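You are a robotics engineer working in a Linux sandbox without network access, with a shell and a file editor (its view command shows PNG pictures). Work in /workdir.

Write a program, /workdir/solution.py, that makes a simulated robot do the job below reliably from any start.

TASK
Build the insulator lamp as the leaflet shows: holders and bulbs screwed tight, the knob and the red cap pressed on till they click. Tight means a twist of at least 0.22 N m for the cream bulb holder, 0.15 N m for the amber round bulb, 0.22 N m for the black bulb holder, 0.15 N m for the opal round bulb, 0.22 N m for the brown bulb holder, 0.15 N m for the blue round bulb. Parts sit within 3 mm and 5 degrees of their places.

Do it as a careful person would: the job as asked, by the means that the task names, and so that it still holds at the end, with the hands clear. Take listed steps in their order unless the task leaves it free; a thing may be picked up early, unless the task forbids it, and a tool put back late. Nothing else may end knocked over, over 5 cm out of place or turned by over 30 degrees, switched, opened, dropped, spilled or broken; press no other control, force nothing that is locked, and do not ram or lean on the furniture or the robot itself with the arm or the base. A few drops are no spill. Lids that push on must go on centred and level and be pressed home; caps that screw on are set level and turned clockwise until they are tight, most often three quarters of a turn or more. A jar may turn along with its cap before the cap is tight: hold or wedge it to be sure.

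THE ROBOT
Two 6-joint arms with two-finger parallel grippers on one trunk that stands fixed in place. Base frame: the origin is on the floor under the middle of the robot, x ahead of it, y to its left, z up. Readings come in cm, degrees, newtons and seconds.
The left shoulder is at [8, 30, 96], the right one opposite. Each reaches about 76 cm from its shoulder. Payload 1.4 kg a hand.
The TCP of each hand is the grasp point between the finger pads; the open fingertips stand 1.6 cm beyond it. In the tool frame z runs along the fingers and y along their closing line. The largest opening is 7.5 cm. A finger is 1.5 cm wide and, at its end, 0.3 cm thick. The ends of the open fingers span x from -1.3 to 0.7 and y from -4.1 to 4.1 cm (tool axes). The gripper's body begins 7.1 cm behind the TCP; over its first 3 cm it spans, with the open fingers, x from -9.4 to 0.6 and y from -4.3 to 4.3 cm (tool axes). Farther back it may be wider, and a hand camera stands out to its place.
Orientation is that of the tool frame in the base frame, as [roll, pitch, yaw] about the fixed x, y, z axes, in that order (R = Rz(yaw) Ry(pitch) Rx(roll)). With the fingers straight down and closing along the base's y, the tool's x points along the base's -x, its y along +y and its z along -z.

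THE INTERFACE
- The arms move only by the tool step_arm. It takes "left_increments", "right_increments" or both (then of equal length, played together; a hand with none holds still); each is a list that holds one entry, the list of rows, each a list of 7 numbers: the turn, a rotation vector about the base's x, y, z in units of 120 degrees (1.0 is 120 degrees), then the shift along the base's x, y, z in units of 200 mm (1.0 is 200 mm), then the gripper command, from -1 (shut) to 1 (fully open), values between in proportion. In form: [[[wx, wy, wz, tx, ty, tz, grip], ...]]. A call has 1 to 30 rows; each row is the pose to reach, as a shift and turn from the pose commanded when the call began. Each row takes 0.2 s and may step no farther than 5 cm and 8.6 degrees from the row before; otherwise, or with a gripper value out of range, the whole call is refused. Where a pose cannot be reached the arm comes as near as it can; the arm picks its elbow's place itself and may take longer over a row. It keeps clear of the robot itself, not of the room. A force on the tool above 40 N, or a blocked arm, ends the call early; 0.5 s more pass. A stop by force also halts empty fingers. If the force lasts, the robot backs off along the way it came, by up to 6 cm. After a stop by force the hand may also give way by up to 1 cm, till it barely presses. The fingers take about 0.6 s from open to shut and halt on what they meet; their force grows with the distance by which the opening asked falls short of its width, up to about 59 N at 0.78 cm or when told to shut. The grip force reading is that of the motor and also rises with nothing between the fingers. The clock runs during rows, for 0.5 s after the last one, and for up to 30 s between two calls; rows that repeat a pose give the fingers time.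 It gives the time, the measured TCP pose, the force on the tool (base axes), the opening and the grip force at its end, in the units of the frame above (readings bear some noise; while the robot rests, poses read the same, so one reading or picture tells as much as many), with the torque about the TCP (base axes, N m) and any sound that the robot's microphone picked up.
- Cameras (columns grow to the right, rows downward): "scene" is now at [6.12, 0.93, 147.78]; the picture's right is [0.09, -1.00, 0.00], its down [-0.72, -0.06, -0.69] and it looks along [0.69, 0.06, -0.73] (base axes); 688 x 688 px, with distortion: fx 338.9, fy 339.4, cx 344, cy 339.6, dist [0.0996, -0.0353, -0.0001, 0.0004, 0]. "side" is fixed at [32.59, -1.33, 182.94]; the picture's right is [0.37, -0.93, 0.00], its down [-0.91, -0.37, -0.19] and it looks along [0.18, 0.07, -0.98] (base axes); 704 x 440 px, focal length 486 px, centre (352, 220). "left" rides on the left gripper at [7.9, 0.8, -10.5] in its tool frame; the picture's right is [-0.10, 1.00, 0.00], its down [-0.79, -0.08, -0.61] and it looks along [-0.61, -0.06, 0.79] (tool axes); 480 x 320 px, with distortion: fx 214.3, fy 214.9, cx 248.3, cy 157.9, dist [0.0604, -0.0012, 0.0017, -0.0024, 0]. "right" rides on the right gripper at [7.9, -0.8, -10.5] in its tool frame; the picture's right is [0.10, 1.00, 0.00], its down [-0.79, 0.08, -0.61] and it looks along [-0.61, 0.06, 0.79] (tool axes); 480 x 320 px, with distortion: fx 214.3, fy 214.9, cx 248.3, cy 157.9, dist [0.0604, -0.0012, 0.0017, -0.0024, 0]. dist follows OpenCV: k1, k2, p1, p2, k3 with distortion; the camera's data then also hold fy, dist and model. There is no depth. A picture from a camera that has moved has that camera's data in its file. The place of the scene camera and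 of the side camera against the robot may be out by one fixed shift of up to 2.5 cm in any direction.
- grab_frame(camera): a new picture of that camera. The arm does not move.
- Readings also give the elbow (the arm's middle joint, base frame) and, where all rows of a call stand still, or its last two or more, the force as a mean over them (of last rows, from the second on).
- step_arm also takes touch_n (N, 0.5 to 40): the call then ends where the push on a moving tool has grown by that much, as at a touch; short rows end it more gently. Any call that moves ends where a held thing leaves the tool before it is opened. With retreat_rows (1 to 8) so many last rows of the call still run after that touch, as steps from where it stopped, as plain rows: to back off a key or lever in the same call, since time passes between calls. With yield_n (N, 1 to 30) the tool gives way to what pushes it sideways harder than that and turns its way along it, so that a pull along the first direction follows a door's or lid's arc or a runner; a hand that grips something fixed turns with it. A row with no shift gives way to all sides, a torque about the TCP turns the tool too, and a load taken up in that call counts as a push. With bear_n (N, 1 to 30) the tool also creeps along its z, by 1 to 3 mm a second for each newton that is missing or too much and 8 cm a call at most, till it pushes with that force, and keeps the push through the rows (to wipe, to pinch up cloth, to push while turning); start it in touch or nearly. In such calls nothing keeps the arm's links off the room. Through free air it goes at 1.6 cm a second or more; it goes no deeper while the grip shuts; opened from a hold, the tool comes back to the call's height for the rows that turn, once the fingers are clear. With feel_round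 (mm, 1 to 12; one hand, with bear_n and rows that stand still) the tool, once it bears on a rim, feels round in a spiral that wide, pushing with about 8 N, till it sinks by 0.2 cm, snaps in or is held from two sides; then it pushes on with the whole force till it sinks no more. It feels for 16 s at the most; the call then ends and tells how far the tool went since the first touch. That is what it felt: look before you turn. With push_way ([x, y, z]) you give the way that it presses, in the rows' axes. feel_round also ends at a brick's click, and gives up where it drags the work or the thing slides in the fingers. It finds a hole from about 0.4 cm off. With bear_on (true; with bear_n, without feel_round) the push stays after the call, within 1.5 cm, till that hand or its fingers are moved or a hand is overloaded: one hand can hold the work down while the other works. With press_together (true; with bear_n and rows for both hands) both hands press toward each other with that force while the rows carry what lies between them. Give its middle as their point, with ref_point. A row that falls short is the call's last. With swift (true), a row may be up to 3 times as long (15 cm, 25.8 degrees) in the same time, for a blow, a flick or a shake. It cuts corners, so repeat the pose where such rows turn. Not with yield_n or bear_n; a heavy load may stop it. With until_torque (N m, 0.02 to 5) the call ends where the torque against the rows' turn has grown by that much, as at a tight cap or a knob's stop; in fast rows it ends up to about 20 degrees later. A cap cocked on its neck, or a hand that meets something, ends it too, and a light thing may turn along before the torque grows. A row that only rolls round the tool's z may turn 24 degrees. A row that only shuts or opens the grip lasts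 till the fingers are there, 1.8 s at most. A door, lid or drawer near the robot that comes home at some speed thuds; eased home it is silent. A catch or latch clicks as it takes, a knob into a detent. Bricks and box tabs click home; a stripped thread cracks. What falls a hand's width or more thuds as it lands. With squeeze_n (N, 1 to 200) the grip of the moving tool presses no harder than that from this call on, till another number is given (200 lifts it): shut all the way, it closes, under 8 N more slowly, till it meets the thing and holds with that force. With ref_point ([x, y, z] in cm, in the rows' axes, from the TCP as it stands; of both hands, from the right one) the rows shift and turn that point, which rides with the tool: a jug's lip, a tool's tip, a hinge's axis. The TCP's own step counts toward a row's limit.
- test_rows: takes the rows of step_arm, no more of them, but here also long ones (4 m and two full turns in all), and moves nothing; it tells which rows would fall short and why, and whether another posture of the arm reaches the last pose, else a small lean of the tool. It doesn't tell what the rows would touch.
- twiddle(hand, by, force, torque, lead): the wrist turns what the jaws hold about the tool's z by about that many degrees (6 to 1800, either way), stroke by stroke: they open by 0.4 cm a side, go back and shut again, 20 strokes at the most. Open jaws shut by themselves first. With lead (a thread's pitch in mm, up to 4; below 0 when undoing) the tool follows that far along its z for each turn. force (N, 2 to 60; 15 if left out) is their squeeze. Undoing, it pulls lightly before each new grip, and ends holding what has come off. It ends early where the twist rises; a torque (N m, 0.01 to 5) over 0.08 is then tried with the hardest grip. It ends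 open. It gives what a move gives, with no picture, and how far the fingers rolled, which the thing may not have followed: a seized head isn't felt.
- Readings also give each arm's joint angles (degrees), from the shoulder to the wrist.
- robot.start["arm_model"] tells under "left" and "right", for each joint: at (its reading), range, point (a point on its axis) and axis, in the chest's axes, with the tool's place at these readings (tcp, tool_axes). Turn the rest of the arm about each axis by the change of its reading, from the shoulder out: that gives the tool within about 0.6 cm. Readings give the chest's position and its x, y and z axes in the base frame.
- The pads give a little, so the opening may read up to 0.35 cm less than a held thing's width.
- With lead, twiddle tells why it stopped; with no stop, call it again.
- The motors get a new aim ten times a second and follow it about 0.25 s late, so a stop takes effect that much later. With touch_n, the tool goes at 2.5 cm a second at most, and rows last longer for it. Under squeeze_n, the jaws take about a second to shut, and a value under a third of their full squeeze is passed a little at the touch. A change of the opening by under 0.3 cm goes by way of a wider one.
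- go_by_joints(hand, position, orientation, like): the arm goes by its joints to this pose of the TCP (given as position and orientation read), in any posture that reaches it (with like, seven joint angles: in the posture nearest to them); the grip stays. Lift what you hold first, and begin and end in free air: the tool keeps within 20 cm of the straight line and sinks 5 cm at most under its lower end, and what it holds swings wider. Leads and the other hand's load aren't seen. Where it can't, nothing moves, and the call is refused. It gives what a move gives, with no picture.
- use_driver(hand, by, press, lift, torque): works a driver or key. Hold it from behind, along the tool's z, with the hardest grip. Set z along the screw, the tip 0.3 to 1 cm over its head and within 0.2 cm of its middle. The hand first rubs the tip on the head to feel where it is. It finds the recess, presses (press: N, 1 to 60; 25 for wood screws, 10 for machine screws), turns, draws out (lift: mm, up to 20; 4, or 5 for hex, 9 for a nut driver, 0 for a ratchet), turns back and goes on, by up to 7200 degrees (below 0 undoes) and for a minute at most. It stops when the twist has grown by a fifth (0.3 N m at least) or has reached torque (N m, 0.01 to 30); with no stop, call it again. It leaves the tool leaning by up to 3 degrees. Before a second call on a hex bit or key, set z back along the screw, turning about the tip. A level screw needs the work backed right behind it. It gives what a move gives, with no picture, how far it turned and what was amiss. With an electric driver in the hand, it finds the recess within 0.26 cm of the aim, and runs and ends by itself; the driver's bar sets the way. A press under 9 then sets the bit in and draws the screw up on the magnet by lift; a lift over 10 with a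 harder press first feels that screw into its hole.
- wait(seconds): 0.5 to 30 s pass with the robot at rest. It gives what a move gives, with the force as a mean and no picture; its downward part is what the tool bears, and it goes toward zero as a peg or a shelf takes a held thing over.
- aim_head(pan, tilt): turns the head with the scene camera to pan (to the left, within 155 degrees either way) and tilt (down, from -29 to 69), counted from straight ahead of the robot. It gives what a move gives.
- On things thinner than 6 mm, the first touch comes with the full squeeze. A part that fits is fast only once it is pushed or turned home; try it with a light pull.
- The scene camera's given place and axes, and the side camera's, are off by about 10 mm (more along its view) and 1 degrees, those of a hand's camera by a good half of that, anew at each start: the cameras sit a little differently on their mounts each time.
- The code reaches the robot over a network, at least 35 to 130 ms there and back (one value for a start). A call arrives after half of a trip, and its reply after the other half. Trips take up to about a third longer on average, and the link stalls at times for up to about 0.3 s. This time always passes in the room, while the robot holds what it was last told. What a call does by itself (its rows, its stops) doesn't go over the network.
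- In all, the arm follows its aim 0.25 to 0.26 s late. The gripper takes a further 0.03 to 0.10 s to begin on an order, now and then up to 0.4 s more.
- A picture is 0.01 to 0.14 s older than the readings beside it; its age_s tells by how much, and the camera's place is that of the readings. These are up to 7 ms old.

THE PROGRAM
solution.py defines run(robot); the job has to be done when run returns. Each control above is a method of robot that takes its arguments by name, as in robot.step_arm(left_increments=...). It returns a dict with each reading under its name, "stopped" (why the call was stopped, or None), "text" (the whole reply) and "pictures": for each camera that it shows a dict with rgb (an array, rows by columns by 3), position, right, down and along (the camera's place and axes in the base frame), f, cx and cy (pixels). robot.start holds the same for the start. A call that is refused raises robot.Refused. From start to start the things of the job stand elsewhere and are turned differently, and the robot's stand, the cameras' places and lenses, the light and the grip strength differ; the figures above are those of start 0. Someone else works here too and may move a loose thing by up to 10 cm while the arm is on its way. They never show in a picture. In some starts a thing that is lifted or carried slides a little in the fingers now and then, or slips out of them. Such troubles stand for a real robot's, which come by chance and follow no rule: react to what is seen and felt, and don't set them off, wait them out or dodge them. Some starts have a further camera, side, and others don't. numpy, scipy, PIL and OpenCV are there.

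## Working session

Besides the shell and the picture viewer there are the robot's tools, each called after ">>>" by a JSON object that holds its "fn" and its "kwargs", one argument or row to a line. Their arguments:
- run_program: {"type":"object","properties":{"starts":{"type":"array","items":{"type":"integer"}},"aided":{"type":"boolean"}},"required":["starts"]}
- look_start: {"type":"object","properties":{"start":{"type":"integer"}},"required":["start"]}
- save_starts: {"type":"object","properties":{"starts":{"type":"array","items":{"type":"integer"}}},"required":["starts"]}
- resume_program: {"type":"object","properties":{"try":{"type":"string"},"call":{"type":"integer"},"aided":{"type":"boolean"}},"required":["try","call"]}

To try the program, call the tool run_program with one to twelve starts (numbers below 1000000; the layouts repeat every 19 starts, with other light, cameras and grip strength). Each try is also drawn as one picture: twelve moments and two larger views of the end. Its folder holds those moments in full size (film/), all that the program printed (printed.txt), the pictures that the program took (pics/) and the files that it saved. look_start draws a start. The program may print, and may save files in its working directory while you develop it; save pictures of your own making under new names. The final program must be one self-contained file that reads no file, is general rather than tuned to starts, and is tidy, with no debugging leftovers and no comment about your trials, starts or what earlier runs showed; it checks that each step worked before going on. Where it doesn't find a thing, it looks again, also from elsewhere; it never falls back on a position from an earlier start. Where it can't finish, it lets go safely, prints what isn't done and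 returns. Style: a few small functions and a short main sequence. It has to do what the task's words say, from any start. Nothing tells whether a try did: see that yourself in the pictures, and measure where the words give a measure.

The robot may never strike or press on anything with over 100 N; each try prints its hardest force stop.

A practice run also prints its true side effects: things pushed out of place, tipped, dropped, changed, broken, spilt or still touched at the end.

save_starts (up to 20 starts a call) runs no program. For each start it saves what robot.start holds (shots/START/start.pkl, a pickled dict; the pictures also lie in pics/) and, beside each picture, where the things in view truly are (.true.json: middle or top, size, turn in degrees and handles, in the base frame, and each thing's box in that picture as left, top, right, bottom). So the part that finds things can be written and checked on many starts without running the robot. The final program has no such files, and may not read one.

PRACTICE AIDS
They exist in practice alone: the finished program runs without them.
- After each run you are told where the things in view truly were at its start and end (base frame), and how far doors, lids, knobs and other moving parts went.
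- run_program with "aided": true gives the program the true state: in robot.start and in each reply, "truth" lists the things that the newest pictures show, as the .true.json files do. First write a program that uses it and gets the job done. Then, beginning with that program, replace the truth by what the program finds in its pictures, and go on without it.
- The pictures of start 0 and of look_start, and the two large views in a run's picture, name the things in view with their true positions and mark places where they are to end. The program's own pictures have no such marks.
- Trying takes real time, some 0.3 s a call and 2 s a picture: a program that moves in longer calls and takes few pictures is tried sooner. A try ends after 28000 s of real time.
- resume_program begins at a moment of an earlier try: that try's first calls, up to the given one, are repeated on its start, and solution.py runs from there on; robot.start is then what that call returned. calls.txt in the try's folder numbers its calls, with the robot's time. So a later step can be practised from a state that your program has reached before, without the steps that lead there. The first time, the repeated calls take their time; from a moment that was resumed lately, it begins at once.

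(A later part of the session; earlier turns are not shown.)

```bash
cd /workdir && pkill -f u19.py; ls src dev runs | head -150; cat mk.sh; cat dev/r.py; wc -l src/*.py
```

```text
dev:
C12left.pkl
C12right.pkl
C17left.pkl
C17right.pkl
C2left.pkl
C2right.pkl
D.pkl
D2.pkl
cam.py
cl.py
core.py
e1.py
e2.py
e3.py
ed.py
fake.py
fit0.py
ins.py
ins2.py
ins3.py
kin.py
l.txt
ld.py
lib0.py
r.py
r.txt
r0.py
rp.py
sh.py
t1.py
t2.py
t3.py
t4.py
t5.py
t6.py
t7.py
tr.py
u1.py
u10.py
u11.py
u12.py
u13.py
u14.py
u15.py
u16.py
u17.py
u18.py
u19.py
u2.py
u20.py
u21.py
u3.py
u4.py
u5.py
u6.py
u7.py
u8.py
u9.py
vw.py
x1.py
x2.py
x3.py
x4.py
x5.py
x6.py
x7.py

runs:
002_start0
003_start9
004_start0
005_start12
005_start17
005_start2
006_start17
007_start17
008_start17
009_start17
010_start19
010_start20
010_start21
010_start22
010_start23
010_start24
010_start25
010_start26
010_start27
010_start28
011_start21
011_start22
012_start21
012_start22
012_start23
013_start21
013_start22
013_start23
013_start25
014_start29
014_start30
014_start31
014_start32
014_start33
014_start34
014_start35
014_start36
014_start37
014_start38
016_start39
016_start40
016_start41
016_start42
016_start43
016_start44
016_start45
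016_start46
016_start49
016_start50
016_start51
016_start57
017_start22
017_start43
017_start57
cks
sol013.py
sol014.py
sol016.py

src:
a_geom.py
b_world.py
c_find.py
d_arm.py
e_plan.py
g_cell.py
h_hand.py
m_main.py
z_dev.py
#!/bin/bash
cd /workdir; cat src/[a-y]_*.py src/z_dev.py "$@" > solution.py; python -m py_compile solution.py
def run(robot):
    b=[t['centre'][:2] for t in robot.start['truth'] if 'base' in t['name']][0]
    for at,steps in {(48.3,-1.6):(11,14),(57,0):(12,15)}.items():
        if norm(np.array(at)-b)<0.7: DROP.update({k:1 for k in steps})
    dev_run(robot,range(17))
  249 src/a_geom.py
  393 src/b_world.py
  181 src/c_find.py
  126 src/d_arm.py
  271 src/e_plan.py
  115 src/g_cell.py
  389 src/h_hand.py
  121 src/m_main.py
   73 src/z_dev.py
 1918 total
```

```bash
cd /workdir && ./mk.sh dev/r.py && cp solution.py runs/sol018.py && cat src/z_dev.py src/m_main.py
```

```text
# ---- DEV harness
import pickle, time, os, glob, traceback
np.set_printoptions(precision=2,suppress=True,linewidth=200)
_LOG=open('dbg.txt','w'); _TRACE=open('trace.pkl','wb')
def log(*a):
    _LOG.write(' '.join(map(str,a))+'\n'); _LOG.flush()
class Spy:
    def __init__(s,robot): s.r=robot; s.start=robot.start; s.Refused=robot.Refused; s.n=0; s.truth=robot.start.get('truth'); s.pics=0
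    def __getattr__(s,k):
        f=getattr(s.r,k)
        def g(**kw):
            r=f(**kw); s.n+=1
            pickle.dump((s.n,k,kw,{a:b for a,b in r.items() if a not in('pictures','text','truth','arm_model')},k=='grab_frame' and camera_pose(r['pictures'][kw['camera']])),_TRACE); _TRACE.flush()
            if k=='grab_frame':
                s.truth=r.get('truth'); s.pic=r['pictures'][kw['camera']]; s.pics+=1
            else:
                ex=[l for l in r['text'].split('\n') if l.strip() and not l.startswith(('stops so far','clock','left_','right_','chest','head','left joints','right joints')) and 'torque grew' not in l]
                if ex: log(f'   #{s.n} >',' / '.join(ex)[:300])
            return r
        return g
def state(arm):
    return f"#{arm.cell.robot.n} t{arm.cell.reply['clock']:.0f} F{arm.reading('force')} T{arm.reading('wrist_torque')} w{arm.reading('width')} g{arm.reading('gripper_force')}"
def short(n): return n.replace(' bulb holder',' holder').replace(' round','').replace('oak lamp ','')
def truth_of(cell,name,near):
    c=[t for t in cell.robot.truth or [] if short(t['name'])==name]
    return min(c,key=lambda t:norm(np.array(t['centre'])-near)) if c else None
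def tr(cell,part):
    t=truth_of(cell,part.name,part.foot()); b=truth_of(cell,'base',part.foot())
    if not t: return ''
    e=apply(part.pose(),part.shape.centre)-t['centre']
    return f"err{e} tilt {t['tilt']} z {t['foot_top_z'][0]}"+(f" base err{cell.base.foot()[:2]-b['centre'][:2]}" if b else '')
def tilt_yaw(T): v=T[:3,1]; yaw=np.degrees(np.arctan2(-v[0],v[1])); return 'tilt %.0f yaw %.0f'%(np.degrees(np.arctan2(T[:2,2]@[np.cos(yaw*DEG),np.sin(yaw*DEG)],-T[2,2])),yaw)
def snap(view,name,s=2):
    im=cv2.resize(np.clip(view.rgb,0,255).astype(np.uint8),None,fx=s,fy=s,interpolation=cv2.INTER_CUBIC)
    for t in view.things:
        m,sp,sh=view.outline(t,t.pose())
        for u,v in (view.project(apply(inv(view.camera.pose())@t.pose(),m))+.5)*s-.5: cv2.circle(im,(int(round(u)),int(round(v))),0,(255,0,255),-1)
    cv2.imwrite(name+'.jpg',im[:,:,::-1])
def qs(view): return ' '.join('%s%.0f'%(t.name[0]+t.kind[0],f.quality*100) for t,f in view.fits.items() if t.parent or t.name=='base')+' n%d'%len(view.fits)
def dev_held(arm,view,o,q,better):
    part=arm.held; d=inv(o)@part.origin; cell=arm.cell; snap(view,f'v{cell.robot.n}')
    log(f'  held #{cell.robot.n} q %.2f/%.2f'%(q,better),'moved',d[:3,3],rotvec(d)[:2],'axis',part.pose()[:2,2]/DEG,tr(cell,part),qs(view))
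def dev_look(arm,view,part):
    cell=arm.cell; snap(view,f'v{cell.robot.n}'); f=view.fits.get(part)
    log(f'  look #{cell.robot.n}',f and 'q %.2f m %.2f s %.2f'%(f.quality,merit(view,part,f),f.share),part.origin[:3,3],tr(cell,part),qs(view))
DROP={}; STEP=[0]
def dev_lifted(arm):
    if DROP.pop(STEP[0],None) is not None:
        log('DEV DROP',arm.held.name); o=arm.opening; arm.opening=7.5; arm.cell.call('step_arm',**{arm.side+'_increments':[[[0,0,0,0,0,0,1.0]]]}); arm.cell.call('wait',seconds=1); arm.jaws(0)
CLASSES=('Cell','Arm','Thing','Frame','Camera','Wrist','Belief','Round','Block','Bench','Step')
def checkpoint(cell,name):
    robot=cell.robot; cell.robot=None; rep=cell.reply; cell.reply={k:v for k,v in rep.items() if k!='pictures'}
    class P(pickle.Pickler):
        def persistent_id(s,o):
            return o.__name__ if isinstance(o,type) and globals().get(o.__name__) is o and o.__name__ in CLASSES else None
    with open(f'ck_{name}_{robot.n}.pkl','wb') as f: P(f).dump((robot.n,cell))
    cell.robot=robot; cell.reply=rep; log('CHECKPOINT',name,'call',robot.n,'clock',rep['clock'])
def restore(robot,path):
    class U(pickle.Unpickler):
        def persistent_load(s,n): return globals()[n]
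    robot.n,cell=U(open(path,'rb')).load(); cell.robot=robot; log('restored',cell.reply['clock'],robot.start.get('clock')); return cell
def dev_run(robot,steps,ck=None):
    pickle.dump({k:v for k,v in robot.start.items()},open('start.pkl','wb')); robot=Spy(robot); t0=time.time()
    try:
        if ck: cell=restore(robot,ck)
        else: cell=Cell(robot); persist(cell,survey); log(cell.arms[0].wrist.errors[:6],cell.arms[1].wrist.errors[:6])
        for k in steps:
            STEP[0]=k; log('======',k,STEPS[k],'real %.0f'%(time.time()-t0)); checkpoint(cell,k)
            if not persist(cell,do_step,STEPS[k]): print('FAILED',k); log('FAILED',k); break
        checkpoint(cell,'end'); persist(cell,clear_hands); snap(cell.glance(),'end'); log('END',cell.reply['clock'],'real %.0f'%(time.time()-t0))
    except Exception: log(traceback.format_exc()); print('CRASH')


# ---------------------------------------------------------------- the job

ATTEMPTS = 8


def loose_parts(cell, name):
    """The parts of this name that are not yet home; they are looked for, from ever more sides, if none is known."""
    for look in [cell.glance] + [lambda arm=arm: look_round(arm) for arm in cell.arms] + [None]:
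        parts = [part for part in cell.parts if part.name == name and not part.step]
        if any(part.seen for part in parts) and cell.base.seen:
            return [part for part in parts if part.seen]
        if not look:
            raise Trouble(f"the {name if cell.base.seen else 'base'} is nowhere to be seen")
        for part in parts:
            part.lost = True
        look()


def move_aside(cell, part, most):
    """Stands a part in a handier place, if picking it up costs less than most."""
    _, hold, rest = plan_fetch(cell, LAST_STEP[part.name], part, by_way_of_table=True)
    log('  aside?', part.name, hold.cost, most) #D
    if rest is None or hold.cost >= most:
        return False
    pick(hold, part)
    set_down(hold.arm, rest)
    return True


def fetch_from_behind(cell, part, shift):
    """Slides the base out of the way of a part, stands that part in a handier place and slides the base back."""
    cell.shifts, cell.site = cell.shifts + 1, cell.base.pose()
    if persist(cell, shift_base, cell.site[:3, 3] + shift):
        persist(cell, move_aside, part, 12)
    persist(cell, shift_base, cell.site[:3, 3])


def clear_the_way(cell, step):
    """Where a part will be hard to get at, moves that part now, or else a neighbour, or else the base."""
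    loose = [part for part in cell.parts if part.seen and not part.parent]
    for part in loose:
        at_risk = part.name == step.name or SLAB.distance(apply(inv(cell.base.pose()), part.foot())) < 17
        later = cost_later(cell, part) if at_risk else 0
        if later > 6: log('  endangered', part.name, part.foot(), later) #D
        if later < 6 or move_aside(cell, part, min(later - 2, 10)):
            continue
        neighbours = [other for other in loose if 0 < norm(other.foot() - part.foot()) < 20]
        if any(cost_later(cell, part, other) < later - 3 and move_aside(cell, other, 6) for other in neighbours):
            continue
        if later > 9 and cell.shifts < 3:
            shift, then = plan_shift(cell, part)
            log('  shift?', shift, then) #D
            if then < min(later - 3, 6 + STEPS.index(step)):
                fetch_from_behind(cell, part, shift)


def mount(cell, step):
    """Gets the part of a step onto its peg, by way of the table where one grip cannot do it."""
    for _ in range(6):
        plans = [(*plan_fetch(cell, step, part), part) for part in loose_parts(cell, step.name)]
        cost, hold, rest, part = min(plans, key=lambda plan: plan[0])
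        if cost == np.inf:
            cell.drop(part)
            raise Trouble(f"no hand can fetch the {step.name}")
        pick(hold, part)
        if rest is not None or not fit_on(hold.arm, step):
            set_down(hold.arm, rest)
        if part.step:
            return part
    raise Trouble(f"the {step.name} does not go on")


def clear_hands(cell):
    """Puts down or lets go of what the hand at work has, and parks it."""
    arm = cell.busy
    if arm:
        arm.relax()
        if not arm.held:
            arm.jaws(max(arm.opening, arm.reading("width") + 1))
        arm.follow(raised(arm.pose(), np.clip(TABLE + 20 - arm.pose()[2, 3], 0, 12)))
        if arm.held:
            set_down(arm)
        park(arm)


def do_step(cell, step):
    """Does one step of the leaflet, or what is left of it."""
    if not all(part.seen for part in cell.parts):
        cell.glance()
    part = next((part for part in cell.parts if part.step == step), None)
    if not part:
        clear_the_way(cell, step)
        part = mount(cell, step)
    if part.kind in SCREWED:
        tighten(cell, part)


def persist(cell, action, *arguments):
    """Tries an action until it works, taking stock after each trouble; tells whether it did work."""
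    for attempt in range(ATTEMPTS):
        try:
            if attempt:
                clear_hands(cell)
                cell.glance()
            action(cell, *arguments)
            return True
        except Exception as trouble:
            print(f"Trouble: {trouble}")
            log('TROUBLE', trouble, '' if isinstance(trouble, Trouble) else traceback.format_exc()) #D
    return False


def run(robot):
    cell, to_do = Cell(robot), list(STEPS)
    if persist(cell, survey):
        while to_do and persist(cell, do_step, to_do[0]):
            to_do.pop(0)
    persist(cell, clear_hands)
    print("Not done: " + ", ".join(f"{step.name} ({step.peg})" for step in to_do) if to_do else "The lamp is built.")
```

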